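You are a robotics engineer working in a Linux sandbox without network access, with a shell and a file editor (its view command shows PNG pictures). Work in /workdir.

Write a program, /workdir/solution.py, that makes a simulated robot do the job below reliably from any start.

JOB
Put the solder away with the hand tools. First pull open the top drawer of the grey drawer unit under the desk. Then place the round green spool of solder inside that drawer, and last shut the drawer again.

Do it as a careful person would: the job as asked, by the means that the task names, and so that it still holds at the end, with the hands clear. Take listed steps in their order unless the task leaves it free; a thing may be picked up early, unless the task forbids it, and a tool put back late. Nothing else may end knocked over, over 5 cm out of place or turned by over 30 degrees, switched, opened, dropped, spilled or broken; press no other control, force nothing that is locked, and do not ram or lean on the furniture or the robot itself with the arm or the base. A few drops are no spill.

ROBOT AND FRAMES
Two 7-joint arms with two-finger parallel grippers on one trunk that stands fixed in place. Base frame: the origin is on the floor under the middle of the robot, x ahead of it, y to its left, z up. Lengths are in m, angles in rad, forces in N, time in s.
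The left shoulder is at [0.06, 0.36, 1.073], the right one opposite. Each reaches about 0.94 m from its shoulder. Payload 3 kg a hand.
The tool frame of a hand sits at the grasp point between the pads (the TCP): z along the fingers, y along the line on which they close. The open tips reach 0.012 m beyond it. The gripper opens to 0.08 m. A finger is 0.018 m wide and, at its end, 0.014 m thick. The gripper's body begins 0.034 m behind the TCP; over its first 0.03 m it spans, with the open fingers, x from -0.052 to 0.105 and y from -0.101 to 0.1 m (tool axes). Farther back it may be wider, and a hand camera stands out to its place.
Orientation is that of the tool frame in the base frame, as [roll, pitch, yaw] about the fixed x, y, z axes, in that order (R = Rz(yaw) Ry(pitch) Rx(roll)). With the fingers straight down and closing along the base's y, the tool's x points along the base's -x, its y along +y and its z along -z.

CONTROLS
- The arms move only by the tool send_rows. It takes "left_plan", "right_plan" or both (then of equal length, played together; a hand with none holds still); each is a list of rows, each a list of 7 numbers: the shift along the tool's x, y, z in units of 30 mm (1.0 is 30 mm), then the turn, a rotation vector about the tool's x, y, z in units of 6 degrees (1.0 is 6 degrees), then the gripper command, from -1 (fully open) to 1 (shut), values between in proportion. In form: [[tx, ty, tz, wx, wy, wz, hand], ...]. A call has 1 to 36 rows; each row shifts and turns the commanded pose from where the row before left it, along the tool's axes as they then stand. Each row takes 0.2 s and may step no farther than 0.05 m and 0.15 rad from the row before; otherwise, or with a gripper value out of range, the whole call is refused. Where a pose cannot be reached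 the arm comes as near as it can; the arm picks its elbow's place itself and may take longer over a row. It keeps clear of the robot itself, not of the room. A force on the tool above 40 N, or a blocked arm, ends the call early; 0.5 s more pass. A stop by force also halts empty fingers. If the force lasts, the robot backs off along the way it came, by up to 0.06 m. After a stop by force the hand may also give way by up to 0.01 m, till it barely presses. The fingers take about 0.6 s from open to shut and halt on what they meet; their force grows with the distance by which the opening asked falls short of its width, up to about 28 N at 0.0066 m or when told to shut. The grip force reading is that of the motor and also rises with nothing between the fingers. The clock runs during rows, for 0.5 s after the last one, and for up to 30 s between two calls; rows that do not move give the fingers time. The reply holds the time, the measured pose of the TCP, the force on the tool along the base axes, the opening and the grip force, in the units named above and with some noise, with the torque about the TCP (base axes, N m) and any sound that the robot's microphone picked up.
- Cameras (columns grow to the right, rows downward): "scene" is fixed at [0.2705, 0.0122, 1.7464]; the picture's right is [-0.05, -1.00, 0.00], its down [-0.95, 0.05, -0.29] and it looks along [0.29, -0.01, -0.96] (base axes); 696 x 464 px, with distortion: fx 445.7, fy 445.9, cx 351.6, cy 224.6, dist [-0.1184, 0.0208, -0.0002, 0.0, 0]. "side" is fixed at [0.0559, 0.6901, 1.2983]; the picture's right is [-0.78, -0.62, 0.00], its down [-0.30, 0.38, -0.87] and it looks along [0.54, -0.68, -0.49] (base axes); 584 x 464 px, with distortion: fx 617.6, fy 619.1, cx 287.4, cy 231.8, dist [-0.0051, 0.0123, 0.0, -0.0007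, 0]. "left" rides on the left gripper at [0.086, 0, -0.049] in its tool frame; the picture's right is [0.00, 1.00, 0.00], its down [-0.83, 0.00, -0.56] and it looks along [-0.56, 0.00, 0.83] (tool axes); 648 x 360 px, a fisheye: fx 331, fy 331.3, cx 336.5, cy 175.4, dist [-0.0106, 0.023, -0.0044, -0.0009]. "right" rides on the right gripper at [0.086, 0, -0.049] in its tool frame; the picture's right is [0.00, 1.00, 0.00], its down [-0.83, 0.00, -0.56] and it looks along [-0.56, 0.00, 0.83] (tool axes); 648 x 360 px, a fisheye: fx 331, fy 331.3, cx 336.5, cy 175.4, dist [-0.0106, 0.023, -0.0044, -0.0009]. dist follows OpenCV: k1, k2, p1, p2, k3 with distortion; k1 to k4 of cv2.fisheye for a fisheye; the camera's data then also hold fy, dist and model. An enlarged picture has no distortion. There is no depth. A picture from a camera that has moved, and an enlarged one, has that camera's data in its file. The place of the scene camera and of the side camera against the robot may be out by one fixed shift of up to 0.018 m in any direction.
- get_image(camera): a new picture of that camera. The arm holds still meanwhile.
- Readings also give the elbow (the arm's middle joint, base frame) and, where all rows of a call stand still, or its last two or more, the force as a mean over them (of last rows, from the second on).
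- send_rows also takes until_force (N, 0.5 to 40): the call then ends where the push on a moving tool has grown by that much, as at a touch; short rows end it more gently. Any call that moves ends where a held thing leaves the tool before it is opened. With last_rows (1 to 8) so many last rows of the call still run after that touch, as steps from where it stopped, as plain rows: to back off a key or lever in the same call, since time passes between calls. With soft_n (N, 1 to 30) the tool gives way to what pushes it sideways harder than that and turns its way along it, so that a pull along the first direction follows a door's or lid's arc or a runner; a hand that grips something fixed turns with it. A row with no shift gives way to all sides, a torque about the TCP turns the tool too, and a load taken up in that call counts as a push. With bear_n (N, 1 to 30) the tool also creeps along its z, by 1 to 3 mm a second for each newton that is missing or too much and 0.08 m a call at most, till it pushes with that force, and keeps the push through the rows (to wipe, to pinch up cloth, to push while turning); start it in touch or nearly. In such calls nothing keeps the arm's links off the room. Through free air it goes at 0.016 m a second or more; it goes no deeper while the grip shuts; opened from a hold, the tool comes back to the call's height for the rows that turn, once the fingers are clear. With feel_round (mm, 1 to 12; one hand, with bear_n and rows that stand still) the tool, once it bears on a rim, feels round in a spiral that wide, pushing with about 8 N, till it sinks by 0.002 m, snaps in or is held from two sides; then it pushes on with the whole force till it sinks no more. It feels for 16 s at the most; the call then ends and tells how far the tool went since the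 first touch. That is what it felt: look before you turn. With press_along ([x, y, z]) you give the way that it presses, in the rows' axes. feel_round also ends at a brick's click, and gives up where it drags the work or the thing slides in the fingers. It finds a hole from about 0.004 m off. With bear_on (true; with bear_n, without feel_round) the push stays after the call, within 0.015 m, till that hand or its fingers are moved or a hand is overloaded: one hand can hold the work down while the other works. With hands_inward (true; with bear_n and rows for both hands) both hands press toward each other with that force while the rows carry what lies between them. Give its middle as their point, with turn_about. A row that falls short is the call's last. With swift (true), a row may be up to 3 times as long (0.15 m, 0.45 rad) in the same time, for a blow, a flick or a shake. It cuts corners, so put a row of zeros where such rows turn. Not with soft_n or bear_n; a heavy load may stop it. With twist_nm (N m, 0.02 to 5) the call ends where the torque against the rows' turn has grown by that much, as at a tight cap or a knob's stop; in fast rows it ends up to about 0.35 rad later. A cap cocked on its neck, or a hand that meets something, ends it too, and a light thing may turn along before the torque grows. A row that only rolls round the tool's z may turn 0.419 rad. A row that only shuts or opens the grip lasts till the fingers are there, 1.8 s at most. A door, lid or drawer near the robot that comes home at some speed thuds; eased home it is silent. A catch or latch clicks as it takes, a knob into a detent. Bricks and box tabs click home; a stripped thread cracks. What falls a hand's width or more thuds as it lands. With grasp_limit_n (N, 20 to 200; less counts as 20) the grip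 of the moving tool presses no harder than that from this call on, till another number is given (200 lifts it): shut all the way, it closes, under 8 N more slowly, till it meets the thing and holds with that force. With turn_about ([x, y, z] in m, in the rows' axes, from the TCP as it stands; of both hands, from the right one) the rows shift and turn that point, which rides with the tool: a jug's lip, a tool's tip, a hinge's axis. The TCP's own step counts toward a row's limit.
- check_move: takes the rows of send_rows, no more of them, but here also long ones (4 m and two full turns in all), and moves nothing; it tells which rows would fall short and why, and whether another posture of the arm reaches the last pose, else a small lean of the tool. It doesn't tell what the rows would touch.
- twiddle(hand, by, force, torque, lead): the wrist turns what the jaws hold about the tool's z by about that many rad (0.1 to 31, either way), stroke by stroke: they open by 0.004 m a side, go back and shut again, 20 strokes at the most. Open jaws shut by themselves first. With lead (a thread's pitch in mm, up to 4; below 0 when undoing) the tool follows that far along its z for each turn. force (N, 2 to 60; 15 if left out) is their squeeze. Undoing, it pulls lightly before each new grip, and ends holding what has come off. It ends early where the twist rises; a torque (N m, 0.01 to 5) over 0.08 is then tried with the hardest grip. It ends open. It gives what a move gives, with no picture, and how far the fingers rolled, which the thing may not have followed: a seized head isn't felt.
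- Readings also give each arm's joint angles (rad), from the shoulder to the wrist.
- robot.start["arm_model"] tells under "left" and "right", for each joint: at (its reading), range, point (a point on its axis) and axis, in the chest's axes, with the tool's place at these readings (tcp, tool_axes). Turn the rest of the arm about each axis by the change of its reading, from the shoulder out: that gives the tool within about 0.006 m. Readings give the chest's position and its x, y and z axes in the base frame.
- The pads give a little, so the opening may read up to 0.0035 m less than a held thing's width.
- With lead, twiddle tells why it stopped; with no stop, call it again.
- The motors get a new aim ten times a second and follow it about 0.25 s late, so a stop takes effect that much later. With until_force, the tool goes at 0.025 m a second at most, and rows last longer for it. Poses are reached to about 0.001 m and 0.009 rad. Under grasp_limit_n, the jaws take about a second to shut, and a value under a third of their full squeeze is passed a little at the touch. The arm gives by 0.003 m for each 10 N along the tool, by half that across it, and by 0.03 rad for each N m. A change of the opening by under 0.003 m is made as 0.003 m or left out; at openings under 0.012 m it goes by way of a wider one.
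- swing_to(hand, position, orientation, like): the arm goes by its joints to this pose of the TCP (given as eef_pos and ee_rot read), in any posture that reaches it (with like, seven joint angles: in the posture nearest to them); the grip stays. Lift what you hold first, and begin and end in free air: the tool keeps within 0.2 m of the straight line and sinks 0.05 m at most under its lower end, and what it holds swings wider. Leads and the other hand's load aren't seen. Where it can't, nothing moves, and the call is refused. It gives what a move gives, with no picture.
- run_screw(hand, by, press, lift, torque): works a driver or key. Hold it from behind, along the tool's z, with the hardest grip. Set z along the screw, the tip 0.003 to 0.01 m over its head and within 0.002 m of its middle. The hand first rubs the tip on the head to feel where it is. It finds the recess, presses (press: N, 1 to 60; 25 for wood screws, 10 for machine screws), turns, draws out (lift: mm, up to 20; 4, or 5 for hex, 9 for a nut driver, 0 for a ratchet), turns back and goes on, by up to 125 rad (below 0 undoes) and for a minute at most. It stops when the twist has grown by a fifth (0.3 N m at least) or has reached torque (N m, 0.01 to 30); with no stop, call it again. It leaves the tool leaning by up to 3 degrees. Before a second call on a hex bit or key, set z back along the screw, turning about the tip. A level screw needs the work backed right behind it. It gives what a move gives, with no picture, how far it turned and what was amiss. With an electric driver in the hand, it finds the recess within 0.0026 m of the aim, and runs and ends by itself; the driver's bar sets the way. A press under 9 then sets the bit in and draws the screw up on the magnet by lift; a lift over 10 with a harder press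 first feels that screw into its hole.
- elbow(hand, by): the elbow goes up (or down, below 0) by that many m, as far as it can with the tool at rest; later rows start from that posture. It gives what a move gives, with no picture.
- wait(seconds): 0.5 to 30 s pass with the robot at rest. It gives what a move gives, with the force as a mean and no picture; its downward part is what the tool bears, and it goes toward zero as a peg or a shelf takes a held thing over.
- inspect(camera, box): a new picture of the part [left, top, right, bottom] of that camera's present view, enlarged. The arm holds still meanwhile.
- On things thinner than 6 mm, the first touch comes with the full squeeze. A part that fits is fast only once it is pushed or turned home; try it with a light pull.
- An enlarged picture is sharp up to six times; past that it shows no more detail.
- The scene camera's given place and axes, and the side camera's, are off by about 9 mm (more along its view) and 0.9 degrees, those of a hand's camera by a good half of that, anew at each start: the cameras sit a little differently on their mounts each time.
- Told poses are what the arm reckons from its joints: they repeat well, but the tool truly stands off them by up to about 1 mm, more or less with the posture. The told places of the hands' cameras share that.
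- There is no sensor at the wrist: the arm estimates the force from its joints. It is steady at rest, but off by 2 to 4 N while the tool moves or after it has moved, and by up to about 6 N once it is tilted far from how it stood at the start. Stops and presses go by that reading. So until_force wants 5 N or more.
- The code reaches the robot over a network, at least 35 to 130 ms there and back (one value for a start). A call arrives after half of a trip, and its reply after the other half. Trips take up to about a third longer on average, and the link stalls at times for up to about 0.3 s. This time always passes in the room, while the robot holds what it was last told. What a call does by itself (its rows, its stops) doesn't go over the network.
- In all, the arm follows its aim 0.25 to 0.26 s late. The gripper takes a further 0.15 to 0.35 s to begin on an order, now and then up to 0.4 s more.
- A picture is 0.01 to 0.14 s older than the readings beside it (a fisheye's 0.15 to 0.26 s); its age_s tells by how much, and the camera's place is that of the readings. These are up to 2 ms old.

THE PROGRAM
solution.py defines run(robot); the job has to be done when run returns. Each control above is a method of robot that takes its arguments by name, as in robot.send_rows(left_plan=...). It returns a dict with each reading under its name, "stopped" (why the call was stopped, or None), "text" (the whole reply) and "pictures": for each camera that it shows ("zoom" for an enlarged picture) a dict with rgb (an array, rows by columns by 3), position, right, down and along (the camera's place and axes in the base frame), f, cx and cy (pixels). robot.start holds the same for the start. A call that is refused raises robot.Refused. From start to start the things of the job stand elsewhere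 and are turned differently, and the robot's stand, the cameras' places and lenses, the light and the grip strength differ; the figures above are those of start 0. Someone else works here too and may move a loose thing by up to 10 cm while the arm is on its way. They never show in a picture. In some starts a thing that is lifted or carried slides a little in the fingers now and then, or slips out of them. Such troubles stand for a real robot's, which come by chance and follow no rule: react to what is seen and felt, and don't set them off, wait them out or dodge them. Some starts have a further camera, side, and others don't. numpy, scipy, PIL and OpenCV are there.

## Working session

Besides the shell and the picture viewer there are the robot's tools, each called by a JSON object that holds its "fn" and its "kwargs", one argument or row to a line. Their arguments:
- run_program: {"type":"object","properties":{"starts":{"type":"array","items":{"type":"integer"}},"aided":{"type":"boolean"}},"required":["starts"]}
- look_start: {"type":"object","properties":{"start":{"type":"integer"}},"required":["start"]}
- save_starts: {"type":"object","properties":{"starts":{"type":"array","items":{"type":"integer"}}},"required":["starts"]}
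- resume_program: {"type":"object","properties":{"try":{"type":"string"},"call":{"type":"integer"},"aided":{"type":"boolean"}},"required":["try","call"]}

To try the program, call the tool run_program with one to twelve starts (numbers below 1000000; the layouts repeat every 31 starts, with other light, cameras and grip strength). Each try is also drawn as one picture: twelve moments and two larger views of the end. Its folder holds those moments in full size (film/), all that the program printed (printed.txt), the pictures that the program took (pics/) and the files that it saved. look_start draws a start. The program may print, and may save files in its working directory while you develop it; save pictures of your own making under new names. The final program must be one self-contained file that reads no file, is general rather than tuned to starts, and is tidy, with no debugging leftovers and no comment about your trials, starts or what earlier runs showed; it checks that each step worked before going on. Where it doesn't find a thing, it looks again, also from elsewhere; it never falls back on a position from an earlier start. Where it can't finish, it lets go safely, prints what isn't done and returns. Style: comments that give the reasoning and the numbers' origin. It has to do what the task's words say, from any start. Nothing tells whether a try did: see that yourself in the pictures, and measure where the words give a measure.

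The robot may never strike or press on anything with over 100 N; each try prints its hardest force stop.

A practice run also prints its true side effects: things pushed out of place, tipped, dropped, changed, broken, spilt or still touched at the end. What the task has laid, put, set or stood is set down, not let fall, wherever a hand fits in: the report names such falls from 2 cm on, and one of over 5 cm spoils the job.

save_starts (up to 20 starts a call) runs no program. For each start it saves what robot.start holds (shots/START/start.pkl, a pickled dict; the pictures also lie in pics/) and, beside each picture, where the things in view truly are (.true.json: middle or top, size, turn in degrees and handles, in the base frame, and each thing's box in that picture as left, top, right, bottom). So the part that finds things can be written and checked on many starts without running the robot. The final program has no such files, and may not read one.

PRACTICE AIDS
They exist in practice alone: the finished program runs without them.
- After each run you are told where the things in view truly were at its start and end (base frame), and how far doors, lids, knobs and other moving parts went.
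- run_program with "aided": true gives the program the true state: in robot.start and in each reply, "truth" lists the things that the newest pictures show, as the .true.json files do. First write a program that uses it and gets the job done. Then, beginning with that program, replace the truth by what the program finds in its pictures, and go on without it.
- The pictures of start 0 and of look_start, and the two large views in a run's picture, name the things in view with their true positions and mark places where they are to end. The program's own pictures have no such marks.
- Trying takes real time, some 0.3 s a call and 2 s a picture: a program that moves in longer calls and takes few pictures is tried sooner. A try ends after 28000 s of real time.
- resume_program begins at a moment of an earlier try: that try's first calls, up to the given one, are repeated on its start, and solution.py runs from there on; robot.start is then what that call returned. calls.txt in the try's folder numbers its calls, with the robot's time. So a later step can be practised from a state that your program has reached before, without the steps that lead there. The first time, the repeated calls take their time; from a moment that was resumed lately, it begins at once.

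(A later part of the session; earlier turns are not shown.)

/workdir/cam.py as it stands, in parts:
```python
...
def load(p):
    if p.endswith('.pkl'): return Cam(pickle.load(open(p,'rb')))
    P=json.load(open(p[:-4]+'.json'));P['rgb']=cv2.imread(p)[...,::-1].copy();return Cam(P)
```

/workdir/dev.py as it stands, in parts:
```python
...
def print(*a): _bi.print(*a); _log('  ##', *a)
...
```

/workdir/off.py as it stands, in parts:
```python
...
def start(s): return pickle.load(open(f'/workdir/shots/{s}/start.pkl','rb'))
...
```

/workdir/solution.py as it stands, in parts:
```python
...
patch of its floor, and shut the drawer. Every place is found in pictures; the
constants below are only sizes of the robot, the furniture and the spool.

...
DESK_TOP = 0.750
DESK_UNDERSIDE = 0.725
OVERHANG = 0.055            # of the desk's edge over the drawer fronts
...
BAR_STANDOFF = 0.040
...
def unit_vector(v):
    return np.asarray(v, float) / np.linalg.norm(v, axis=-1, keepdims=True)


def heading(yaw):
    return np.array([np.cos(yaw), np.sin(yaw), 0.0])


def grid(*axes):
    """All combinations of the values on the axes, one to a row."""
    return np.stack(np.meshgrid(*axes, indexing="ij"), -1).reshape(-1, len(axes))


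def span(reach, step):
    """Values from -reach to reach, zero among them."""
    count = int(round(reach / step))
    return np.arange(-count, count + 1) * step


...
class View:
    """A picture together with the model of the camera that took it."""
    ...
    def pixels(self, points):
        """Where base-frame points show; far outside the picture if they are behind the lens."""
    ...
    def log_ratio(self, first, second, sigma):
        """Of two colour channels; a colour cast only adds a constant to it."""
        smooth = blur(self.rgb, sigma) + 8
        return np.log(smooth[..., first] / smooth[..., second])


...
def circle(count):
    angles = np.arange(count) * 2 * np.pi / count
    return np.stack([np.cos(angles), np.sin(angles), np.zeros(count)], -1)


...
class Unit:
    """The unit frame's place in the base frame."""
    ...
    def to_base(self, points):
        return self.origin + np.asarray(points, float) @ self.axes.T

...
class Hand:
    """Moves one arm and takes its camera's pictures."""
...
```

{"fn": "run_program", "kwargs": {
  "starts": [624,625,626,627,628,629,630,631,632,633,634,635]
}}

```text
start 624: the program ran to its end; ended at 172 s after 71 calls; force stops 0; side effects: none; picture: runs/041_start624/film.png
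truly, at the start (base frame, m): top drawer unit drawer middle [0.905, 0.02, 0.523], slid to 0.0 (shut 0.0, open 0.415); solder spool middle [0.76, -0.093, 0.763], turned 144.0 degrees
truly, at the end (base frame, m): top drawer unit drawer middle [0.905, 0.02, 0.523], slid to -0.0 (shut 0.0, open 0.415); solder spool middle [0.921, -0.033, 0.495], turned 113.0 degrees
truly, parts that move: top drawer unit drawer slides from 0 (shut) to 415 (open) mm: 0 at the start, 0 to 372.4 on the way, -0 at the end; second drawer unit drawer slides from 0 (shut) to 415 (open) mm: 0 at the start, 0 to 0 on the way, 0 at the end; third drawer unit drawer slides from 0 (shut) to 415 (open) mm: 0 at the start, 0 to 0 on the way, 0 at the end
Done: the spool is in the top drawer, and the drawer is shut.

start 625: the program ran to its end; ended at 157 s after 69 calls; force stops 0; side effects: none; picture: runs/041_start625/film.png
truly, at the start (base frame, m): top drawer unit drawer middle [0.905, -0.03, 0.523], slid to 0.0 (shut 0.0, open 0.415); solder spool middle [0.769, -0.122, 0.763], turned -83.0 degrees
truly, at the end (base frame, m): top drawer unit drawer middle [0.905, -0.03, 0.523], slid to -0.0 (shut 0.0, open 0.415); solder spool middle [0.92, -0.081, 0.495], turned -110.0 degrees
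truly, parts that move: top drawer unit drawer slides from 0 (shut) to 415 (open) mm: 0 at the start, 0 to 370.6 on the way, -0 at the end; second drawer unit drawer slides from 0 (shut) to 415 (open) mm: 0 at the start, 0 to 0 on the way, 0 at the end; third drawer unit drawer slides from 0 (shut) to 415 (open) mm: 0 at the start, 0 to 0 on the way, 0 at the end
Done: the spool is in the top drawer, and the drawer is shut.

start 626: the program ran to its end; ended at 170 s after 71 calls; force stops 0; side effects: none; picture: runs/041_start626/film.png
truly, at the start (base frame, m): top drawer unit drawer middle [0.855, 0.02, 0.523], slid to 0.0 (shut 0.0, open 0.415); solder spool middle [0.78, -0.217, 0.763], turned -41.0 degrees; blue pack plug middle [0.955, 0.332, 0.754], turned 24.0 degrees; blue pack minus lead middle [0.971, 0.274, 0.761]; blue pack plus lead middle [0.978, 0.275, 0.761]; flight pack middle [0.986, 0.185, 0.768], turned 94.0 degrees; orange pack plus lead middle [0.958, 0.434, 0.761]; orange pack minus lead middle [0.965, 0.436, 0.761]
truly, at the end (base frame, m): top drawer unit drawer middle [0.855, 0.02, 0.523], slid to -0.0 (shut 0.0, open 0.415); solder spool middle [0.87, -0.035, 0.495], turned -63.0 degrees
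truly, parts that move: top drawer unit drawer slides from 0 (shut) to 415 (open) mm: 0 at the start, 0 to 370.6 on the way, -0 at the end; second drawer unit drawer slides from 0 (shut) to 415 (open) mm: 0 at the start, 0 to 0 on the way, 0 at the end; third drawer unit drawer slides from 0 (shut) to 415 (open) mm: 0 at the start, 0 to 0 on the way, 0 at the end
Done: the spool is in the top drawer, and the drawer is shut.

start 627: the program ran to its end; ended at 195 s after 85 calls; force stops 0; side effects: none; picture: runs/041_start627/film.png
truly, at the start (base frame, m): top drawer unit drawer middle [0.905, -0.03, 0.523], slid to 0.0 (shut 0.0, open 0.415); solder spool middle [0.82, -0.076, 0.763], turned -134.0 degrees
truly, at the end (base frame, m): top drawer unit drawer middle [0.905, -0.03, 0.523], slid to -0.0 (shut 0.0, open 0.415); solder spool middle [0.916, -0.081, 0.495], turned -163.0 degrees
truly, parts that move: top drawer unit drawer slides from 0 (shut) to 415 (open) mm: 0 at the start, 0 to 370.3 on the way, -0 at the end; second drawer unit drawer slides from 0 (shut) to 415 (open) mm: 0 at the start, 0 to 0 on the way, 0 at the end; third drawer unit drawer slides from 0 (shut) to 415 (open) mm: 0 at the start, 0 to 0 on the way, 0 at the end
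Done: the spool is in the top drawer, and the drawer is shut.

start 628: the program ran to its end; ended at 206 s after 87 calls; force stops 1, the hardest at 40 N; side effects: none; picture: runs/041_start628/film.png
truly, at the start (base frame, m): top drawer unit drawer middle [0.955, -0.08, 0.523], slid to 0.0 (shut 0.0, open 0.415); solder spool middle [0.949, -0.326, 0.763], turned -110.0 degrees
truly, at the end (base frame, m): top drawer unit drawer middle [0.955, -0.08, 0.523], slid to -0.0 (shut 0.0, open 0.415); solder spool middle [0.966, -0.135, 0.495], turned -122.0 degrees
truly, parts that move: top drawer unit drawer slides from 0 (shut) to 415 (open) mm: 0 at the start, 0 to 373.1 on the way, -0 at the end; second drawer unit drawer slides from 0 (shut) to 415 (open) mm: 0 at the start, 0 to 0 on the way, 0 at the end; third drawer unit drawer slides from 0 (shut) to 415 (open) mm: 0 at the start, 0 to 0 on the way, 0 at the end; thrust stand throttle turns from 0 (shut) to 180 (open) degrees: 0 at the start, 0 to 0 on the way, 0 at the end
Done: the spool is in the top drawer, and the drawer is shut.

start 629: the program ran to its end; ended at 157 s after 69 calls; force stops 0; side effects: none; picture: runs/041_start629/film.png
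truly, at the start (base frame, m): top drawer unit drawer middle [0.905, -0.08, 0.523], slid to 0.0 (shut 0.0, open 0.415); solder spool middle [0.769, -0.089, 0.763], turned 52.0 degrees
truly, at the end (base frame, m): top drawer unit drawer middle [0.905, -0.08, 0.523], slid to -0.0 (shut 0.0, open 0.415); solder spool middle [0.92, -0.133, 0.495], turned 20.0 degrees
truly, parts that move: top drawer unit drawer slides from 0 (shut) to 415 (open) mm: 0 at the start, 0 to 370.3 on the way, -0 at the end; second drawer unit drawer slides from 0 (shut) to 415 (open) mm: 0 at the start, 0 to 0 on the way, 0 at the end; third drawer unit drawer slides from 0 (shut) to 415 (open) mm: 0 at the start, 0 to 0 on the way, 0 at the end
Done: the spool is in the top drawer, and the drawer is shut.

start 630: the program ran to its end; ended at 187 s after 78 calls; force stops 0; side effects: none; picture: runs/041_start630/film.png
truly, at the start (base frame, m): top drawer unit drawer middle [0.69, -0.661, 0.523], slid to 0.0 (shut 0.0, open 0.415); solder spool middle [0.448, -0.708, 0.763], turned 123.0 degrees
truly, at the end (base frame, m): top drawer unit drawer middle [0.69, -0.661, 0.523], slid to -0.0 (shut 0.0, open 0.415); solder spool middle [0.664, -0.708, 0.495], turned 111.0 degrees
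truly, parts that move: top drawer unit drawer slides from 0 (shut) to 415 (open) mm: 0 at the start, 0 to 369.6 on the way, -0 at the end; second drawer unit drawer slides from 0 (shut) to 415 (open) mm: 0 at the start, 0 to 0 on the way, 0 at the end; third drawer unit drawer slides from 0 (shut) to 415 (open) mm: 0 at the start, 0 to 0 on the way, 0 at the end
Done: the spool is in the top drawer, and the drawer is shut.

start 631: the program ran to its end; ended at 167 s after 69 calls; force stops 0; side effects: none; picture: runs/041_start631/film.png
truly, at the start (base frame, m): top drawer unit drawer middle [0.905, -0.03, 0.523], slid to 0.0 (shut 0.0, open 0.415); solder spool middle [0.733, -0.291, 0.763], turned 4.0 degrees
truly, at the end (base frame, m): top drawer unit drawer middle [0.905, -0.03, 0.523], slid to -0.0 (shut 0.0, open 0.415); solder spool middle [0.918, -0.081, 0.495], turned -13.0 degrees
truly, parts that move: top drawer unit drawer slides from 0 (shut) to 415 (open) mm: 0 at the start, 0 to 369.4 on the way, -0 at the end; second drawer unit drawer slides from 0 (shut) to 415 (open) mm: 0 at the start, 0 to 0 on the way, 0 at the end; third drawer unit drawer slides from 0 (shut) to 415 (open) mm: 0 at the start, 0 to 0 on the way, 0 at the end
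Done: the spool is in the top drawer, and the drawer is shut.

start 632: the program ran to its end; ended at 270 s after 125 calls; force stops 0; side effects: none; picture: runs/041_start632/film.png
truly, at the start (base frame, m): top drawer unit drawer middle [0.661, 0.548, 0.523], slid to 0.0 (shut 0.0, open 0.415); solder spool middle [0.807, 0.335, 0.763], turned -22.0 degrees; flight pack middle [0.637, 0.758, 0.768], turned 139.0 degrees; blue pack minus lead middle [0.564, 0.81, 0.761]; blue pack plus lead middle [0.567, 0.816, 0.761]; blue pack plug middle [0.511, 0.839, 0.754], turned 69.0 degrees
truly, at the end (base frame, m): top drawer unit drawer middle [0.661, 0.548, 0.523], slid to -0.0 (shut 0.0, open 0.415); solder spool middle [0.708, 0.521, 0.495], turned 9.0 degrees
truly, parts that move: top drawer unit drawer slides from 0 (shut) to 415 (open) mm: 0 at the start, 0 to 374.2 on the way, -0 at the end; second drawer unit drawer slides from 0 (shut) to 415 (open) mm: 0 at the start, 0 to 0 on the way, 0 at the end; third drawer unit drawer slides from 0 (shut) to 415 (open) mm: 0 at the start, 0 to 0 on the way, 0 at the end; thrust stand throttle turns from 0 (shut) to 180 (open) degrees: 0 at the start, 0 to 0 on the way, 0 at the end
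Done: the spool is in the top drawer, and the drawer is shut.

start 633: the program ran to its end; ended at 158 s after 69 calls; force stops 0; side effects: none; picture: runs/041_start633/film.png
truly, at the start (base frame, m): top drawer unit drawer middle [0.855, -0.08, 0.523], slid to 0.0 (shut 0.0, open 0.415); solder spool middle [0.743, -0.128, 0.763], turned -61.0 degrees
truly, at the end (base frame, m): top drawer unit drawer middle [0.855, -0.08, 0.523], slid to -0.0 (shut 0.0, open 0.415); solder spool middle [0.873, -0.128, 0.495], turned -90.0 degrees
truly, parts that move: top drawer unit drawer slides from 0 (shut) to 415 (open) mm: 0 at the start, 0 to 373 on the way, -0 at the end; second drawer unit drawer slides from 0 (shut) to 415 (open) mm: 0 at the start, 0 to 0 on the way, 0 at the end; third drawer unit drawer slides from 0 (shut) to 415 (open) mm: 0 at the start, 0 to 0 on the way, 0 at the end
Done: the spool is in the top drawer, and the drawer is shut.

start 634: the program ran to its end; ended at 221 s after 98 calls; force stops 0; side effects: none; picture: runs/041_start634/film.png
truly, at the start (base frame, m): top drawer unit drawer middle [0.905, -0.03, 0.523], slid to 0.0 (shut 0.0, open 0.415); solder spool middle [0.841, -0.22, 0.763], turned -78.0 degrees
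truly, at the end (base frame, m): top drawer unit drawer middle [0.905, -0.03, 0.523], slid to -0.0 (shut 0.0, open 0.415); solder spool middle [0.919, -0.081, 0.495], turned -98.0 degrees
truly, parts that move: top drawer unit drawer slides from 0 (shut) to 415 (open) mm: 0 at the start, 0 to 371.6 on the way, -0 at the end; second drawer unit drawer slides from 0 (shut) to 415 (open) mm: 0 at the start, 0 to 0 on the way, 0 at the end; third drawer unit drawer slides from 0 (shut) to 415 (open) mm: 0 at the start, 0 to 0 on the way, 0 at the end; thrust stand throttle turns from 0 (shut) to 180 (open) degrees: 0 at the start, 0 to 0 on the way, 0 at the end
Done: the spool is in the top drawer, and the drawer is shut.

start 635: the program ran to its end; ended at 165 s after 70 calls; force stops 0; side effects: none; picture: runs/041_start635/film.png
truly, at the start (base frame, m): top drawer unit drawer middle [0.855, -0.03, 0.523], slid to 0.0 (shut 0.0, open 0.415); solder spool middle [0.842, -0.319, 0.763], turned 18.0 degrees
truly, at the end (base frame, m): top drawer unit drawer middle [0.855, -0.03, 0.523], slid to -0.0 (shut 0.0, open 0.415); solder spool middle [0.866, -0.084, 0.495], turned 5.0 degrees
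truly, parts that move: top drawer unit drawer slides from 0 (shut) to 415 (open) mm: 0 at the start, 0 to 369.4 on the way, -0 at the end; second drawer unit drawer slides from 0 (shut) to 415 (open) mm: 0 at the start, 0 to 0 on the way, 0 at the end; third drawer unit drawer slides from 0 (shut) to 415 (open) mm: 0 at the start, 0 to 0 on the way, 0 at the end; thrust stand throttle turns from 0 (shut) to 180 (open) degrees: 0 at the start, 0 to 0 on the way, 0 at the end
Done: the spool is in the top drawer, and the drawer is shut.
```

```bash
cd /workdir && grep -n ' wait' runs/034_*/calls.txt runs/035_*/calls.txt runs/041_*/calls.txt; for s in 041_start632 041_start634 041_start628; do echo == $s; awk '{printf "%s:%s:%s ", $1,$2,substr($4,1,3)}' runs/$s/calls.txt; echo; done; cmp solution.py final_v2.py && cmp solution.py runs/041_start635/solution.py && echo identical
```

```text
runs/041_start632/calls.txt:48:48 105.9 s wait
runs/041_start632/calls.txt:65:65 132.4 s wait
runs/041_start632/calls.txt:79:79 157.5 s wait
runs/041_start634/calls.txt:54:54 120.7 s wait
== 041_start632
1:3.8:sen 2:6.5:sen 3:6.7:get 4:10.8:sen 5:10.9:get 6:15.2:sen 7:15.3:get 8:18.2:sen 9:21.0:sen 10:21.1:get 11:25.9:sen 12:26.1:get 13:31.8:sen 14:33.4:sen 15:36.9:swi 16:37.0:che 17:40.0:sen 18:41.8:sen 19:44.2:sen 20:46.7:sen 21:49.9:sen 22:51.8:sen 23:53.2:sen 24:56.2:sen 25:59.7:swi 26:63.0:sen 27:64.8:sen 28:64.9:get 29:68.5:sen 30:72.1:sen 31:74.9:sen 32:77.0:sen 33:81.0:sen 34:81.9:sen 35:85.4:sen 36:87.0:sen 37:87.2:get 38:90.5:sen 39:90.6:get 40:94.0:sen 41:94.1:get 42:96.0:sen 43:96.1:get 44:99.7:sen 45:101.6:sen 46:102.8:sen 47:104.7:sen 48:105.9:wai 49:109.8:sen 50:111.4:sen 51:111.5:get 52:114.9:sen 53:115.0:get 54:118.7:sen 55:118.8:get 56:120.8:sen 57:120.9:get 58:122.6:sen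 59:122.8:get 60:123.9:sen 61:124.0:get 62:127.5:sen 63:129.7:sen 64:131.2:sen 65:132.4:wai 66:136.9:sen 67:138.5:sen 68:138.6:get 69:142.0:sen 70:142.1:get 71:145.5:sen 72:145.6:get 73:147.5:sen 74:147.7:get 75:151.2:sen 76:153.3:sen 77:154.6:sen 78:156.3:sen 79:157.5:wai 80:161.6:sen 81:163.4:sen 82:163.6:get 83:166.9:sen 84:167.0:get 85:170.4:sen 86:170.5:get 87:172.4:sen 88:172.6:get 89:176.1:sen 90:178.0:sen 91:179.2:sen 92:186.5:sen 93:192.6:sen 94:194.0:sen 95:195.4:sen 96:199.6:sen 97:200.8:sen 98:200.9:get 99:202.6:sen 100:207.6:sen 101:210.4:sen 102:212.4:sen 103:216.9:sen 104:217.7:sen 105:222.4:sen 106:227.0:swi 107:229.6:sen 108:231.7:sen 109:231.8:get 110:234.9:sen 111:236.5:sen 112:240.3:swi 113:240.4:che 114:243.5:sen 115:244.9:sen 116:246.9:sen 117:249.1:sen 118:252.3:sen 119:255.1:sen 120:258.1:sen 121:261.9:swi 122:265.0:sen 123:267.0:sen 124:267.1:get 125:269.8:sen 
== 041_start634
1:5.4:sen 2:8.6:sen 3:8.7:get 4:13.5:sen 5:15.4:sen 6:19.1:swi 7:19.2:che 8:22.2:sen 9:24.0:sen 10:26.4:sen 11:27.9:sen 12:31.1:sen 13:32.9:sen 14:34.3:sen 15:37.3:sen 16:41.0:swi 17:43.7:sen 18:45.8:sen 19:45.9:get 20:47.5:sen 21:51.1:sen 22:54.7:sen 23:56.7:sen 24:60.5:sen 25:61.3:sen 26:64.6:sen 27:66.2:sen 28:66.3:get 29:69.8:sen 30:69.9:get 31:79.5:sen 32:79.6:get 33:81.5:sen 34:81.6:get 35:85.2:sen 36:87.1:sen 37:88.3:sen 38:90.0:sen 39:92.4:sen 40:93.8:sen 41:95.2:sen 42:102.6:sen 43:103.8:sen 44:103.9:get 45:107.5:sen 46:107.6:get 47:110.6:sen 48:110.7:get 49:112.7:sen 50:112.8:get 51:116.3:sen 52:118.2:sen 53:119.5:sen 54:120.7:wai 55:124.3:sen 56:126.0:sen 57:126.1:get 58:129.6:sen 59:129.7:get 60:132.6:sen 61:132.7:get 62:134.7:sen 63:134.8:get 64:138.3:sen 65:140.3:sen 66:141.5:sen 67:148.8:sen 68:154.9:sen 69:156.3:sen 70:157.7:sen 71:161.6:sen 72:163.2:sen 73:163.3:get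 74:165.2:sen 75:168.4:sen 76:171.2:sen 77:173.2:sen 78:177.6:sen 79:178.6:sen 80:181.8:sen 81:183.4:sen 82:183.5:get 83:185.9:sen 84:188.0:sen 85:191.7:swi 86:191.8:che 87:194.8:sen 88:196.2:sen 89:198.2:sen 90:200.4:sen 91:203.6:sen 92:206.4:sen 93:209.4:sen 94:213.1:swi 95:215.5:sen 96:217.1:sen 97:217.2:get 98:220.9:sen 
== 041_start628
1:5.4:sen 2:8.1:sen 3:8.2:get 4:13.0:sen 5:14.6:sen 6:18.6:swi 7:18.7:che 8:21.7:sen 9:23.5:sen 10:26.0:sen 11:28.2:sen 12:31.4:sen 13:32.8:sen 14:34.5:sen 15:37.6:sen 16:41.6:swi 17:44.1:sen 18:45.7:sen 19:45.8:get 20:50.1:sen 21:52.9:sen 22:55.8:sen 23:57.8:sen 24:61.6:sen 25:62.6:sen 26:65.9:sen 27:67.7:sen 28:67.8:get 29:71.4:sen 30:71.7:get 31:82.4:sen 32:82.5:get 33:84.5:sen 34:84.7:get 35:88.2:sen 36:90.2:sen 37:91.4:sen 38:93.5:sen 39:96.0:sen 40:97.5:sen 41:98.9:sen 42:101.5:sen 43:105.1:swi 44:108.4:sen 45:109.6:sen 46:109.7:get 47:113.4:sen 48:113.5:get 49:116.9:sen 50:117.1:get 51:119.0:sen 52:119.2:get 53:122.8:sen 54:124.7:sen 55:125.9:sen 56:133.4:sen 57:139.6:sen 58:141.0:sen 59:142.4:sen 60:146.3:sen 61:147.8:sen 62:147.9:get 63:149.6:sen 64:152.8:sen 65:155.6:sen 66:157.8:sen 67:162.2:sen 68:163.2:sen 69:166.5:sen 70:168.1:sen 71:168.2:get 72:170.5:sen 73:172.5:sen 74:176.5:swi 75:176.7:che 76:179.7:sen 77:181.1:sen 78:183.2:sen 79:185.4:sen 80:188.4:sen 81:191.2:sen 82:194.4:sen 83:198.4:swi 84:200.6:sen 85:202.4:sen 86:202.6:get 87:206.1:sen 
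identical
```

View /workdir/runs/041_start632/film.png

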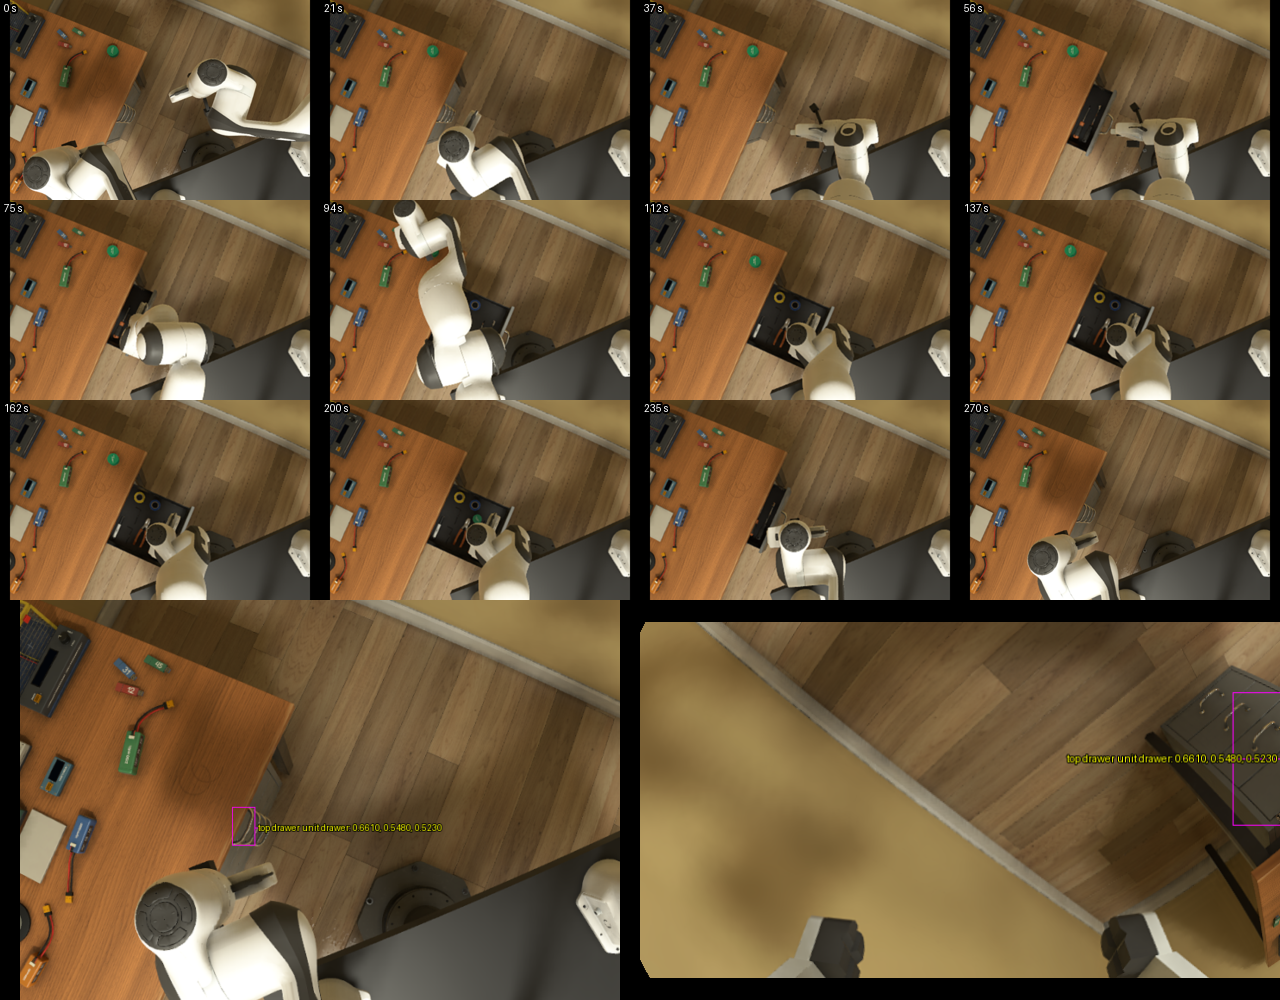

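```bash
cd /workdir && ls runs/041_start632/pics | grep png | tr '\n' ' '; python - <<'EOF'
import cv2, numpy as np, glob
d='runs/041_start632/pics/'
fs=sorted(f for f in glob.glob(d+'*.png') if 'left' in f or 'right' in f)[:7]
print(fs)
ims=[cv2.putText(cv2.imread(f),f.split('/')[-1],(5,20),0,0.7,(0,255,255),2) for f in fs]
ims.append(cv2.resize(cv2.imread(d+'000_scene.png'),(648,360)))
cv2.imwrite('v/m632.png',np.vstack([np.hstack(ims[i:i+2]) for i in range(0,8,2)]))
EOF
echo; for d in runs/0{14,15,16,19,27,32,33,34,35,41}_*; do n=$(awk '$4=="swing_to"{exit} $4=="get_image"{c++} END{print c}' $d/calls.txt); [ "$n" != 1 ] && echo $d $n; done
```

```text
000_left.png 000_right.png 000_scene.png 000_side.png 004_right.png 006_right.png 009_right.png 013_left.png 015_left.png 038_left.png 051_left.png 053_left.png 056_left.png 058_left.png 068_left.png 071_left.png 074_left.png 076_left.png 078_left.png 080_left.png 089_left.png 091_left.png 094_left.png 096_left.png 106_left.png 108_left.png 111_left.png 113_left.png 125_left.png 138_left.png 156_left.png ['runs/041_start632/pics/000_left.png', 'runs/041_start632/pics/000_right.png', 'runs/041_start632/pics/004_right.png', 'runs/041_start632/pics/006_right.png', 'runs/041_start632/pics/009_right.png', 'runs/041_start632/pics/013_left.png', 'runs/041_start632/pics/015_left.png']

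runs/019_start167 5
runs/041_start632 5
```

View /workdir/v/m632.png

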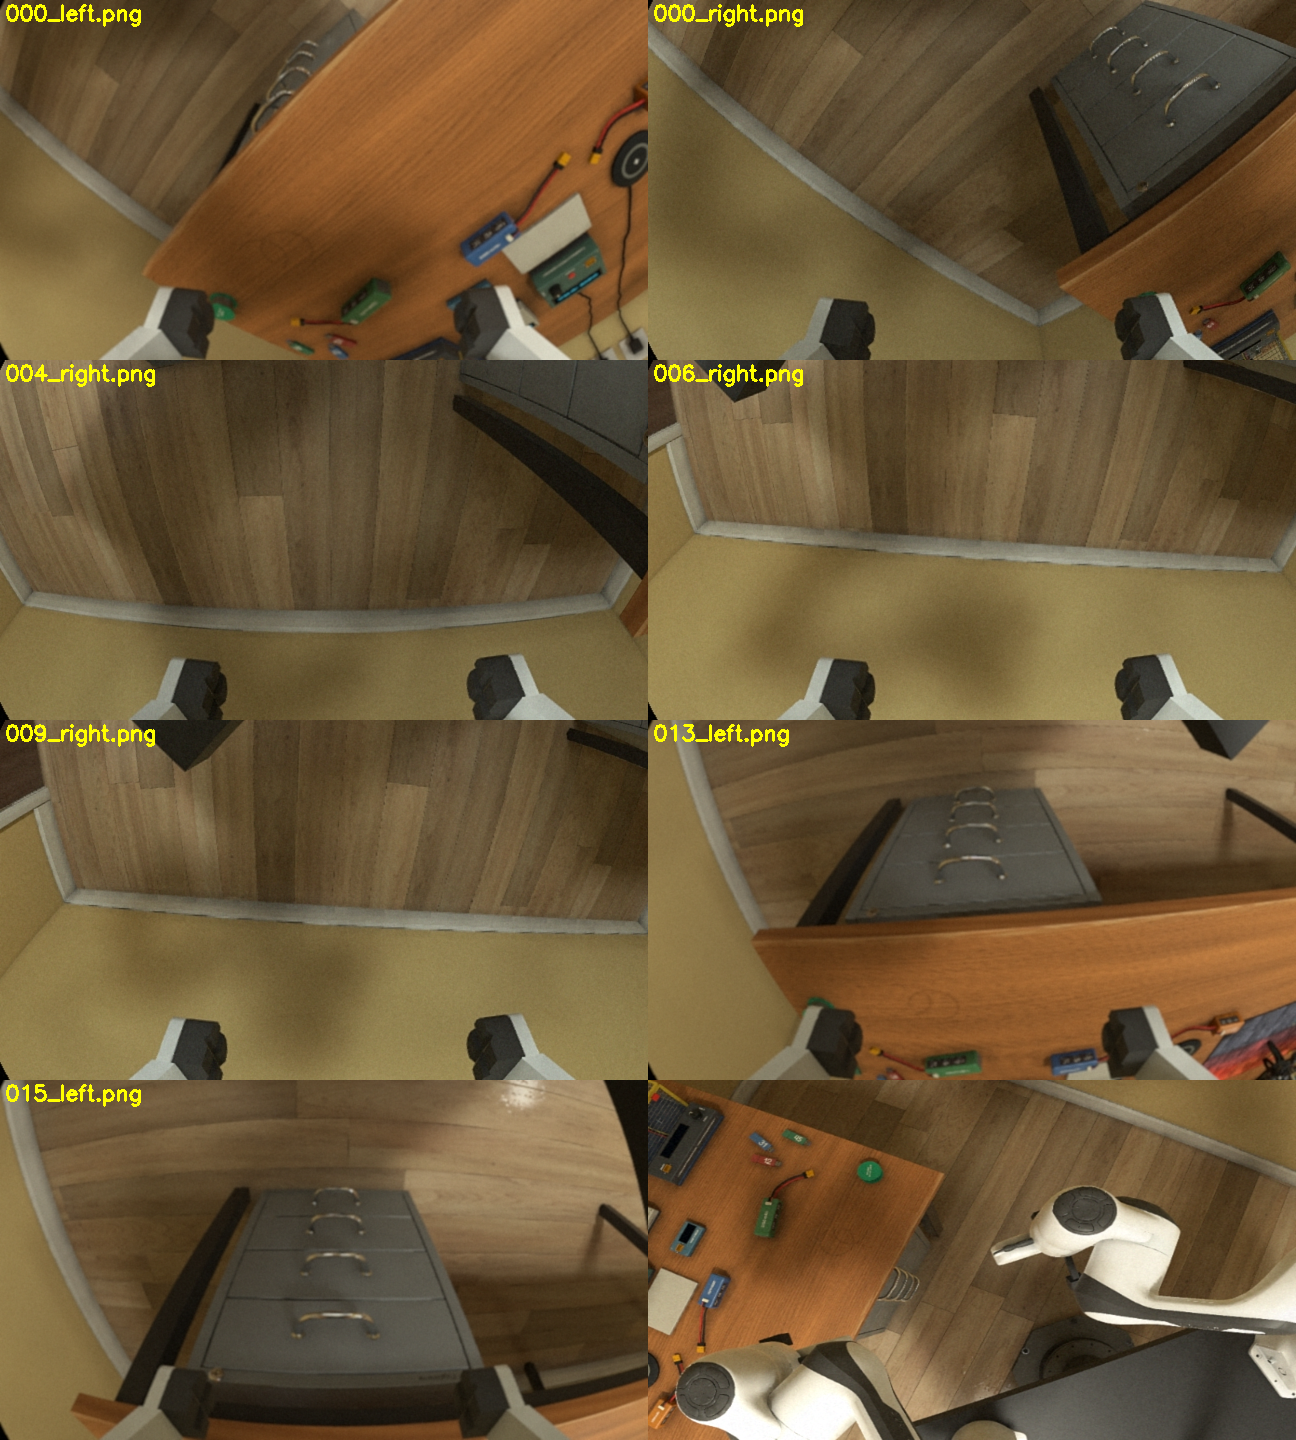

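```bash
cd /workdir && ls shots | wc -l && ls shots | tr '\n' ' ' && cat runs/041_start632/pics/000_left.json && cat stub.py | head -40 && ls shots/12 shots/12/pics
```

```text
41
0 1 10 1000 11 12 13 14 15 16 163 17 18 19 2 20 2001 21 22 23 24 25 26 27 28 29 3 30 3002 31 32 4 4003 41 43 5 5004 6 7 8 9 {"position": [0.3188, 0.5361, 1.0759], "right": [-0.002, 1.0, 0.0003], "down": [0.8278, 0.0015, 0.561], "along": [0.561, 0.0013, -0.8278], "f": 331.0, "cx": 336.5, "cy": 175.4, "fy": 331.3, "dist": [-0.0106, 0.023, -0.0044, -0.0009], "model": "fisheye", "age_s": 0.18}def fit_unit(view, guess):
    dr = _ST['top drawer unit drawer']; n = unit_vector(dr['axis']); o = np.array(dr['handles'][0]) - n * (BAR_STANDOFF + dr['now']); o[2] = 0
    return Unit(o, np.arctan2(-n[1], -n[0]))
shots/12:
pics
start.pkl

shots/12/pics:
000_left.json
000_left.png
000_left.true.json
000_right.json
000_right.png
000_right.true.json
000_scene.json
000_scene.png
000_scene.true.json
000_side.json
000_side.png
000_side.true.json
```

{"fn": "save_starts", "kwargs": {
  "starts": [632,167,663,694,725,756,787,818,849,880,911,942,661,692,723,754]
}}

```text
shots/632: start.pkl, pics/000_scene.true.json, pics/000_right.true.json, pics/000_left.true.json, pics/000_side.true.json
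shots/167: start.pkl, pics/000_scene.true.json, pics/000_right.true.json, pics/000_left.true.json, pics/000_side.true.json
shots/663: start.pkl, pics/000_scene.true.json, pics/000_right.true.json, pics/000_left.true.json, pics/000_side.true.json
shots/694: start.pkl, pics/000_scene.true.json, pics/000_right.true.json, pics/000_left.true.json, pics/000_side.true.json
shots/725: start.pkl, pics/000_scene.true.json, pics/000_right.true.json, pics/000_left.true.json, pics/000_side.true.json
shots/756: start.pkl, pics/000_scene.true.json, pics/000_right.true.json, pics/000_left.true.json, pics/000_side.true.json
shots/787: start.pkl, pics/000_scene.true.json, pics/000_right.true.json, pics/000_left.true.json, pics/000_side.true.json
shots/818: start.pkl, pics/000_scene.true.json, pics/000_right.true.json, pics/000_left.true.json, pics/000_side.true.json
shots/849: start.pkl, pics/000_scene.true.json, pics/000_right.true.json, pics/000_left.true.json, pics/000_side.true.json
shots/880: start.pkl, pics/000_scene.true.json, pics/000_right.true.json, pics/000_left.true.json, pics/000_side.true.json
shots/911: start.pkl, pics/000_scene.true.json, pics/000_right.true.json, pics/000_left.true.json, pics/000_side.true.json
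shots/942: start.pkl, pics/000_scene.true.json, pics/000_right.true.json, pics/000_left.true.json, pics/000_side.true.json
shots/661: start.pkl, pics/000_scene.true.json, pics/000_right.true.json, pics/000_left.true.json, pics/000_side.true.json
shots/692: start.pkl, pics/000_scene.true.json, pics/000_right.true.json, pics/000_left.true.json, pics/000_side.true.json
shots/723: start.pkl, pics/000_scene.true.json, pics/000_right.true.json, pics/000_left.true.json, pics/000_side.true.json
shots/754: start.pkl, pics/000_scene.true.json, pics/000_right.true.json, pics/000_left.true.json, pics/000_side.true.json
```

```bash
cd /workdir && python - <<'EOF'
import json
for t in json.load(open('shots/632/pics/000_right.true.json')) if isinstance(json.load(open('shots/632/pics/000_right.true.json')), list) else json.load(open('shots/632/pics/000_right.true.json')).items():
    print(str(t)[:400])
EOF
cat > t20.py <<'EOF'
import pickle, glob, json, sys, types
import numpy as np
import solution as S
from solution import *
def truth(d):
    for f in glob.glob(d + '/pics/*.true.json'):
        j = json.load(open(f))
        j = j if isinstance(j, list) else [v for v in j.values() if isinstance(v, list)][0]
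        for dr in j:
            if dr['name'] == 'top drawer unit drawer':
                n = unit_vector(dr['axis']); o = np.array(dr['handles'][0]) - n * BAR_STANDOFF; o[2] = 0
                return Unit(o, np.arctan2(-n[1], -n[0]))
cases = []
for d in sorted(glob.glob('shots/*'), key=lambda s: int(s.split('/')[1])):
    st = pickle.load(open(d + '/start.pkl', 'rb')); st.setdefault('stopped', None)
    r = types.SimpleNamespace(start=st)
    hv = [Hand(r, n).first_view for n in ('left', 'right')]
    cases.append((int(d.split('/')[1]), hv, View(st['pictures']['scene']), truth(d)))
pickle.dump(cases, open('edge_cases.pkl', 'wb'))
print(len(cases), sum(c[3] is None for c in cases))
EOF
time python t20.py
```

```text
('time_s', 0.0)
('things', [{'name': 'top drawer unit drawer', 'centre': [0.661, 0.548, 0.523], 'handles': [[0.53, 0.417, 0.546]], 'moves': 'slides', 'axis': [-0.71, -0.71, 0.0], 'now': 0.0, 'shut_open': [0.0, 0.415], 'box': [444, 8, 652, 192]}, {'name': 'solder spool', 'centre': [0.807, 0.335, 0.763], 'size': [0.052, 0.052, 0.026], 'yaw': -22.0, 'tilt': 0, 'foot_top_z': [0.75, 0.776], 'box': [490, 290, 510, 297]
57 0
real	0m51.671s
user	0m43.027s
sys	0m6.199s
```

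```bash
cd /workdir && cat > t21.py <<'EOF'
import pickle, sys
import numpy as np
from solution import *
cases = pickle.load(open('edge_cases.pkl', 'rb'))
step = 0.01
out, across = np.arange(0.30, 1.2, step), span(1.0, 0.02)
yaws = np.radians(span(88, 1))
def feats(view):
    rb, rg = view.log_ratio(0, 2, 1.5), view.log_ratio(0, 1, 1.5)
    return rb, rg
res = {}
for s, hv, sc, tr in cases:
    views = hv + [sc]
    ims = [feats(v) for v in views]
    V = {k: np.zeros((len(yaws), len(out))) for k in ('rb', 'rg', 'rg.2', 'min', 'min.3')}
    for i, yaw in enumerate(yaws):
        pts = Unit(np.zeros(3), yaw).to_base(grid(out, across, [(DESK_TOP + DESK_UNDERSIDE) / 2]))
        for v, (rb, rg) in zip(views, ims):
            uv = v.pixels(pts); co = [uv[..., 1], uv[..., 0]]
            a, b = (map_coordinates(im, co, order=1, mode='nearest').reshape(len(out), -1) for im in (rb, rg))
            seen = (map_coordinates(v.clear, co, order=0, mode='constant') > 0).reshape(len(out), -1)
            for gap in (2, 4):
                m = seen[gap:] & seen[:-gap]; da, db = a[gap:] - a[:-gap], b[gap:] - b[:-gap]
                for k, r in (('rb', np.clip(da, -.4, .4)), ('rg', np.clip(db, -.4, .4)), ('rg.2', np.clip(db, -.25, .25)),
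                             ('min', np.clip(np.minimum(da, 2 * db), -.4, .4)), ('min.3', np.clip(db - 0.2 * da, -.15, .15))):
                    V[k][i] += np.pad((r * m).sum(1), gap // 2)
    d = tr.origin @ heading(tr.yaw) - OVERHANG
    near = (np.abs(yaws - tr.yaw)[:, None] < np.radians(12)) & (np.abs(out - d)[None] < 0.12)
    line = f'{s:5d} yaw {np.degrees(tr.yaw):5.0f} '
    for k, v in V.items():
        i, j = np.unravel_index(np.where(near, v, -1e9).argmax(), v.shape)
        ratio = v[near].max() / v[~near].max()
        res.setdefault(k, []).append((ratio, np.degrees(yaws[i] - tr.yaw), out[j] - d))
        line += f'| {k} {ratio:4.2f} {np.degrees(yaws[i]-tr.yaw):3.0f} {1000*(out[j]-d):4.0f} '
    print(line, flush=True)
for k, r in res.items():
    r = np.array(r); print(k, 'min ratio', r[:, 0].min().round(2), 'median', np.median(r[:, 0]).round(2), 'yaw', np.abs(r[:, 1]).max().round(1), 'dist', r[:, 2].min().round(3), r[:, 2].max().round(3))
EOF
time python t21.py
```

```text
    0 yaw    -0 | rb 3.23   0   -5 | rg 2.93   0   -5 | rg.2 2.93   0   -5 | min 3.74   0   -5 | min.3 2.59   0   -5 
    1 yaw    -0 | rb 2.09   2  -15 | rg 2.14   0  -15 | rg.2 2.17   0  -15 | min 2.26   0  -15 | min.3 2.36  -1  -15 
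    2 yaw    -0 | rb 2.61   1  -15 | rg 3.01   1  -15 | rg.2 3.04   1  -15 | min 3.28   1  -15 | min.3 3.12   1  -15 
    3 yaw    -0 | rb 2.34   0   -5 | rg 2.47   0   -5 | rg.2 2.54   0   -5 | min 2.55   0   -5 | min.3 2.70   0   -5 
    4 yaw    -0 | rb 3.07   1   -5 | rg 2.93   1   -5 | rg.2 3.22   1   -5 | min 3.60   1   -5 | min.3 3.26   1   -5 
    5 yaw    -0 | rb 3.49   0  -15 | rg 3.63   0  -15 | rg.2 3.72   0  -15 | min 4.04   0  -15 | min.3 3.71   0  -15 
    6 yaw    -0 | rb 2.21   0   -5 | rg 2.21  -1   -5 | rg.2 2.23   0   -5 | min 2.33   0   -5 | min.3 2.22   0   -5 
    7 yaw    -0 | rb 2.49   1   -5 | rg 2.70   0   -5 | rg.2 2.68   0   -5 | min 2.74   0   -5 | min.3 2.79   0   -5 
    8 yaw    -0 | rb 2.62   0  -15 | rg 2.88   0  -15 | rg.2 2.89   1  -15 | min 3.08   0  -15 | min.3 3.14   1  -15 
    9 yaw    -0 | rb 3.10   1   -5 | rg 3.35   1   -5 | rg.2 3.44   1   -5 | min 3.55   1   -5 | min.3 3.60   1   -5 
   10 yaw   -45 | rb 2.66   2    5 | rg 2.49   2    5 | rg.2 2.64   2    5 | min 3.00   2    5 | min.3 2.62   2    5 
   11 yaw    -0 | rb 1.70  -1  -15 | rg 1.87  -1  -15 | rg.2 1.97  -1  -15 | min 2.02  -1  -15 | min.3 2.10  -1  -15 
   12 yaw    45 | rb 1.62   1   -5 | rg 1.81   0   -5 | rg.2 2.32   0   -5 | min 2.46   1   -5 | min.3 2.22   0   -5 
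   13 yaw    -0 | rb 2.32   1   -5 | rg 2.36   1   -5 | rg.2 2.29   1   -5 | min 2.68   1   -5 | min.3 2.17   1   -5 
   14 yaw    -0 | rb 2.25   0   -5 | rg 2.85   0   -5 | rg.2 2.90   0   -5 | min 2.95   1   -5 | min.3 3.25   1   -5 
   15 yaw    -0 | rb 2.63   1   -5 | rg 2.49   1   -5 | rg.2 2.70   1   -5 | min 2.92   1   -5 | min.3 2.55   1   -5 
   16 yaw    -0 | rb 2.19   0   -5 | rg 2.60   0   -5 | rg.2 2.69   0   -5 | min 2.60   0   -5 | min.3 2.65   0   -5 
   17 yaw    -0 | rb 1.86   0   -5 | rg 2.01   0   -5 | rg.2 2.05   0   -5 | min 2.07   0   -5 | min.3 2.18   0   -5 
   18 yaw    -0 | rb 2.85   1   -5 | rg 2.70   1   -5 | rg.2 3.05   1   -5 | min 3.37   1   -5 | min.3 3.06   1   -5 
   19 yaw    -0 | rb 2.04   0  -15 | rg 2.47   0  -15 | rg.2 2.29   0  -15 | min 2.26   0  -15 | min.3 2.45   0   -5 
   20 yaw    -0 | rb 2.65   0  -15 | rg 2.78   0  -15 | rg.2 2.77   0  -15 | min 2.92   0  -15 | min.3 2.86   0  -15 
   21 yaw    -0 | rb 2.44   1   -5 | rg 2.86   1   -5 | rg.2 2.79   1   -5 | min 2.82   1   -5 | min.3 3.02   1   -5 
   22 yaw    -0 | rb 2.00   0    5 | rg 2.05   0   -5 | rg.2 2.18   0    5 | min 2.31   0    5 | min.3 2.00   0    5 
   23 yaw    -0 | rb 3.17  -1   -5 | rg 3.26  -1   -5 | rg.2 3.56   0   -5 | min 4.20  -1   -5 | min.3 3.23   0   -5 
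   24 yaw    -0 | rb 2.70   1   -5 | rg 3.10   1   -5 | rg.2 3.12   1   -5 | min 3.09   1   -5 | min.3 3.32   1   -5 
   25 yaw    -0 | rb 2.83   1   -5 | rg 2.41   0  -15 | rg.2 2.59   1   -5 | min 3.24   1   -5 | min.3 2.30   1   -5 
   26 yaw    -0 | rb 2.37   1   -5 | rg 2.36   0   -5 | rg.2 2.42   0   -5 | min 2.63   1   -5 | min.3 2.59   0   -5 
   27 yaw    -0 | rb 2.02   1   -5 | rg 2.38   1   -5 | rg.2 2.41   1   -5 | min 2.44   1   -5 | min.3 2.60   1   -5 
   28 yaw    -0 | rb 2.67   1   -5 | rg 2.86   1   -5 | rg.2 2.99   1   -5 | min 3.19   1   -5 | min.3 3.21   1   -5 
   29 yaw    -0 | rb 1.92   1   -5 | rg 2.22   0   -5 | rg.2 2.14   1   -5 | min 2.17   1   -5 | min.3 2.08   1   -5 
   30 yaw    -0 | rb 2.68   1   -5 | rg 2.77   1   -5 | rg.2 2.92   1   -5 | min 3.37   1   -5 | min.3 2.92   1   -5 
   31 yaw    -0 | rb 2.80   1   -5 | rg 2.73   1   -5 | rg.2 2.92   1   -5 | min 3.09   1   -5 | min.3 2.94   1   -5 
   32 yaw    -0 | rb 1.96   1   -5 | rg 2.47   1   -5 | rg.2 2.47   1   -5 | min 2.49   1   -5 | min.3 2.66   1   -5 
   41 yaw   -45 | rb 3.71   1   -5 | rg 3.48   1   -5 | rg.2 3.84   1   -5 | min 4.36   1   -5 | min.3 3.90   1   -5 
   43 yaw    45 | rb 1.29  -3    5 | rg 1.24   0   15 | rg.2 1.29  -3    5 | min 1.33  -3    5 | min.3 1.31  -3    5 
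  163 yaw    -0 | rb 3.15   0   -5 | rg 3.35   0  -15 | rg.2 3.40   0  -15 | min 3.64  -1  -15 | min.3 3.70   0  -15 
  167 yaw    45 | rb 0.87  -1    5 | rg 1.21  -3    5 | rg.2 1.47  -2    5 | min 1.47   0    5 | min.3 1.50  -2    5 
  632 yaw    45 | rb 0.99  -3    5 | rg 1.42  -3    5 | rg.2 1.60  -3    5 | min 1.51  -3    5 | min.3 1.75  -3    5 
  661 yaw   -45 | rb 2.41   0   -5 | rg 2.61   0   -5 | rg.2 2.76   0   -5 | min 2.93   0   -5 | min.3 3.05   0   -5 
  663 yaw    45 | rb 1.44   0   -5 | rg 2.60   0   -5 | rg.2 2.54   0   -5 | min 2.54   0   -5 | min.3 2.63   0   -5 
  692 yaw   -45 | rb 3.29   1   -5 | rg 3.04   1   -5 | rg.2 3.36   1   -5 | min 3.69   1   -5 | min.3 3.34   2   -5 
  694 yaw    45 | rb 1.46  -2    5 | rg 1.98   0   -5 | rg.2 2.03   0   -5 | min 2.02  -2    5 | min.3 2.20   0   -5 
  723 yaw   -45 | rb 2.17   3   -5 | rg 2.24   1  -15 | rg.2 2.37   3   -5 | min 2.58   3   -5 | min.3 2.49   3   -5 
  725 yaw    45 | rb 1.67   1   -5 | rg 2.44   0   -5 | rg.2 2.53   0   -5 | min 2.54   0   -5 | min.3 2.73   0   -5 
  754 yaw   -45 | rb 2.70   2    5 | rg 2.17   2   -5 | rg.2 2.45   2   -5 | min 2.81   2   -5 | min.3 2.37   2   -5 
  756 yaw    45 | rb 1.49  -1    5 | rg 2.07  -1    5 | rg.2 2.29  -1    5 | min 2.41  -1    5 | min.3 2.24  -1    5 
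  787 yaw    45 | rb 1.00  -1   -5 | rg 1.98  -1   -5 | rg.2 1.99  -1   -5 | min 1.73  -1   -5 | min.3 2.48  -1   -5 
  818 yaw    45 | rb 1.73   0   -5 | rg 2.79   0   -5 | rg.2 3.15   0   -5 | min 2.88   0   -5 | min.3 3.23   0   -5 
  849 yaw    45 | rb 1.10  -2    5 | rg 1.93  -2    5 | rg.2 2.18  -2    5 | min 1.95  -2    5 | min.3 2.28  -2    5 
  880 yaw    45 | rb 0.93 -12   35 | rg 1.00 -12   35 | rg.2 1.02  -3   15 | min 1.02 -12   35 | min.3 1.05  -3   15 
  911 yaw    45 | rb 1.19   0   -5 | rg 1.84  -1    5 | rg.2 1.99  -1   -5 | min 2.03  -1   -5 | min.3 2.04  -1   -5 
  942 yaw    45 | rb 1.13   1   -5 | rg 1.68   1   -5 | rg.2 1.92   1   -5 | min 1.94   1   -5 | min.3 1.99   1   -5 
 1000 yaw    -0 | rb 2.99   0  -15 | rg 4.44   0  -15 | rg.2 4.54   0  -15 | min 4.44   0  -15 | min.3 4.84   0  -15 
 2001 yaw    -0 | rb 2.49   0   -5 | rg 2.69   0   -5 | rg.2 2.76   0   -5 | min 2.82   0   -5 | min.3 2.98   0   -5 
 3002 yaw    -0 | rb 2.40   1   -5 | rg 2.59   0  -15 | rg.2 2.57   1   -5 | min 2.65   1   -5 | min.3 2.67  -1  -15 
 4003 yaw    -0 | rb 2.66   0   -5 | rg 2.65   0   -5 | rg.2 2.79   0   -5 | min 2.95   0   -5 | min.3 2.98   0   -5 
 5004 yaw    -0 | rb 2.43   1   -5 | rg 2.53   1   -5 | rg.2 2.64   1   -5 | min 2.79   1   -5 | min.3 2.79   1   -5 
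rb min ratio 0.87 median 2.37 yaw 12.0 dist -0.015 0.035
rg min ratio 1.0 median 2.49 yaw 12.0 dist -0.015 0.035
rg.2 min ratio 1.02 median 2.59 yaw 3.0 dist -0.015 0.015
min min ratio 1.02 median 2.74 yaw 12.0 dist -0.015 0.035
min.3 min ratio 1.05 median 2.65 yaw 3.0 dist -0.015 0.015
real	1m20.623s
user	1m17.658s
sys	0m0.721s
```

```bash
cd /workdir && python - <<'EOF'
import pickle, cv2, numpy as np
from solution import *
cases = {c[0]: c for c in pickle.load(open('edge_cases.pkl', 'rb'))}
rows=[]
for s in (880, 43):
    _, hv, sc, tr = cases[s]
    a=[];b=[]
    for v in hv+[sc]:
        im = v.rgb[..., ::-1].astype(np.uint8).copy()
        for p in v.pixels(tr.to_base(grid([-OVERHANG], span(1,0.04), [0.74]))):
            cv2.circle(im, tuple(np.round(p).astype(int)), 2, (255,0,255), -1)
        rg = v.log_ratio(0,1,1.5)
        g = cv2.applyColorMap(np.clip((rg+0.1)*300,0,255).astype(np.uint8), cv2.COLORMAP_JET)
        a.append(cv2.resize(im,(450,260))); b.append(cv2.resize(g,(450,260)))
    rows += [np.hstack(a), np.hstack(b)]
cv2.imwrite('v/m880.png', np.vstack(rows))
EOF
```

```text
(no output)
```

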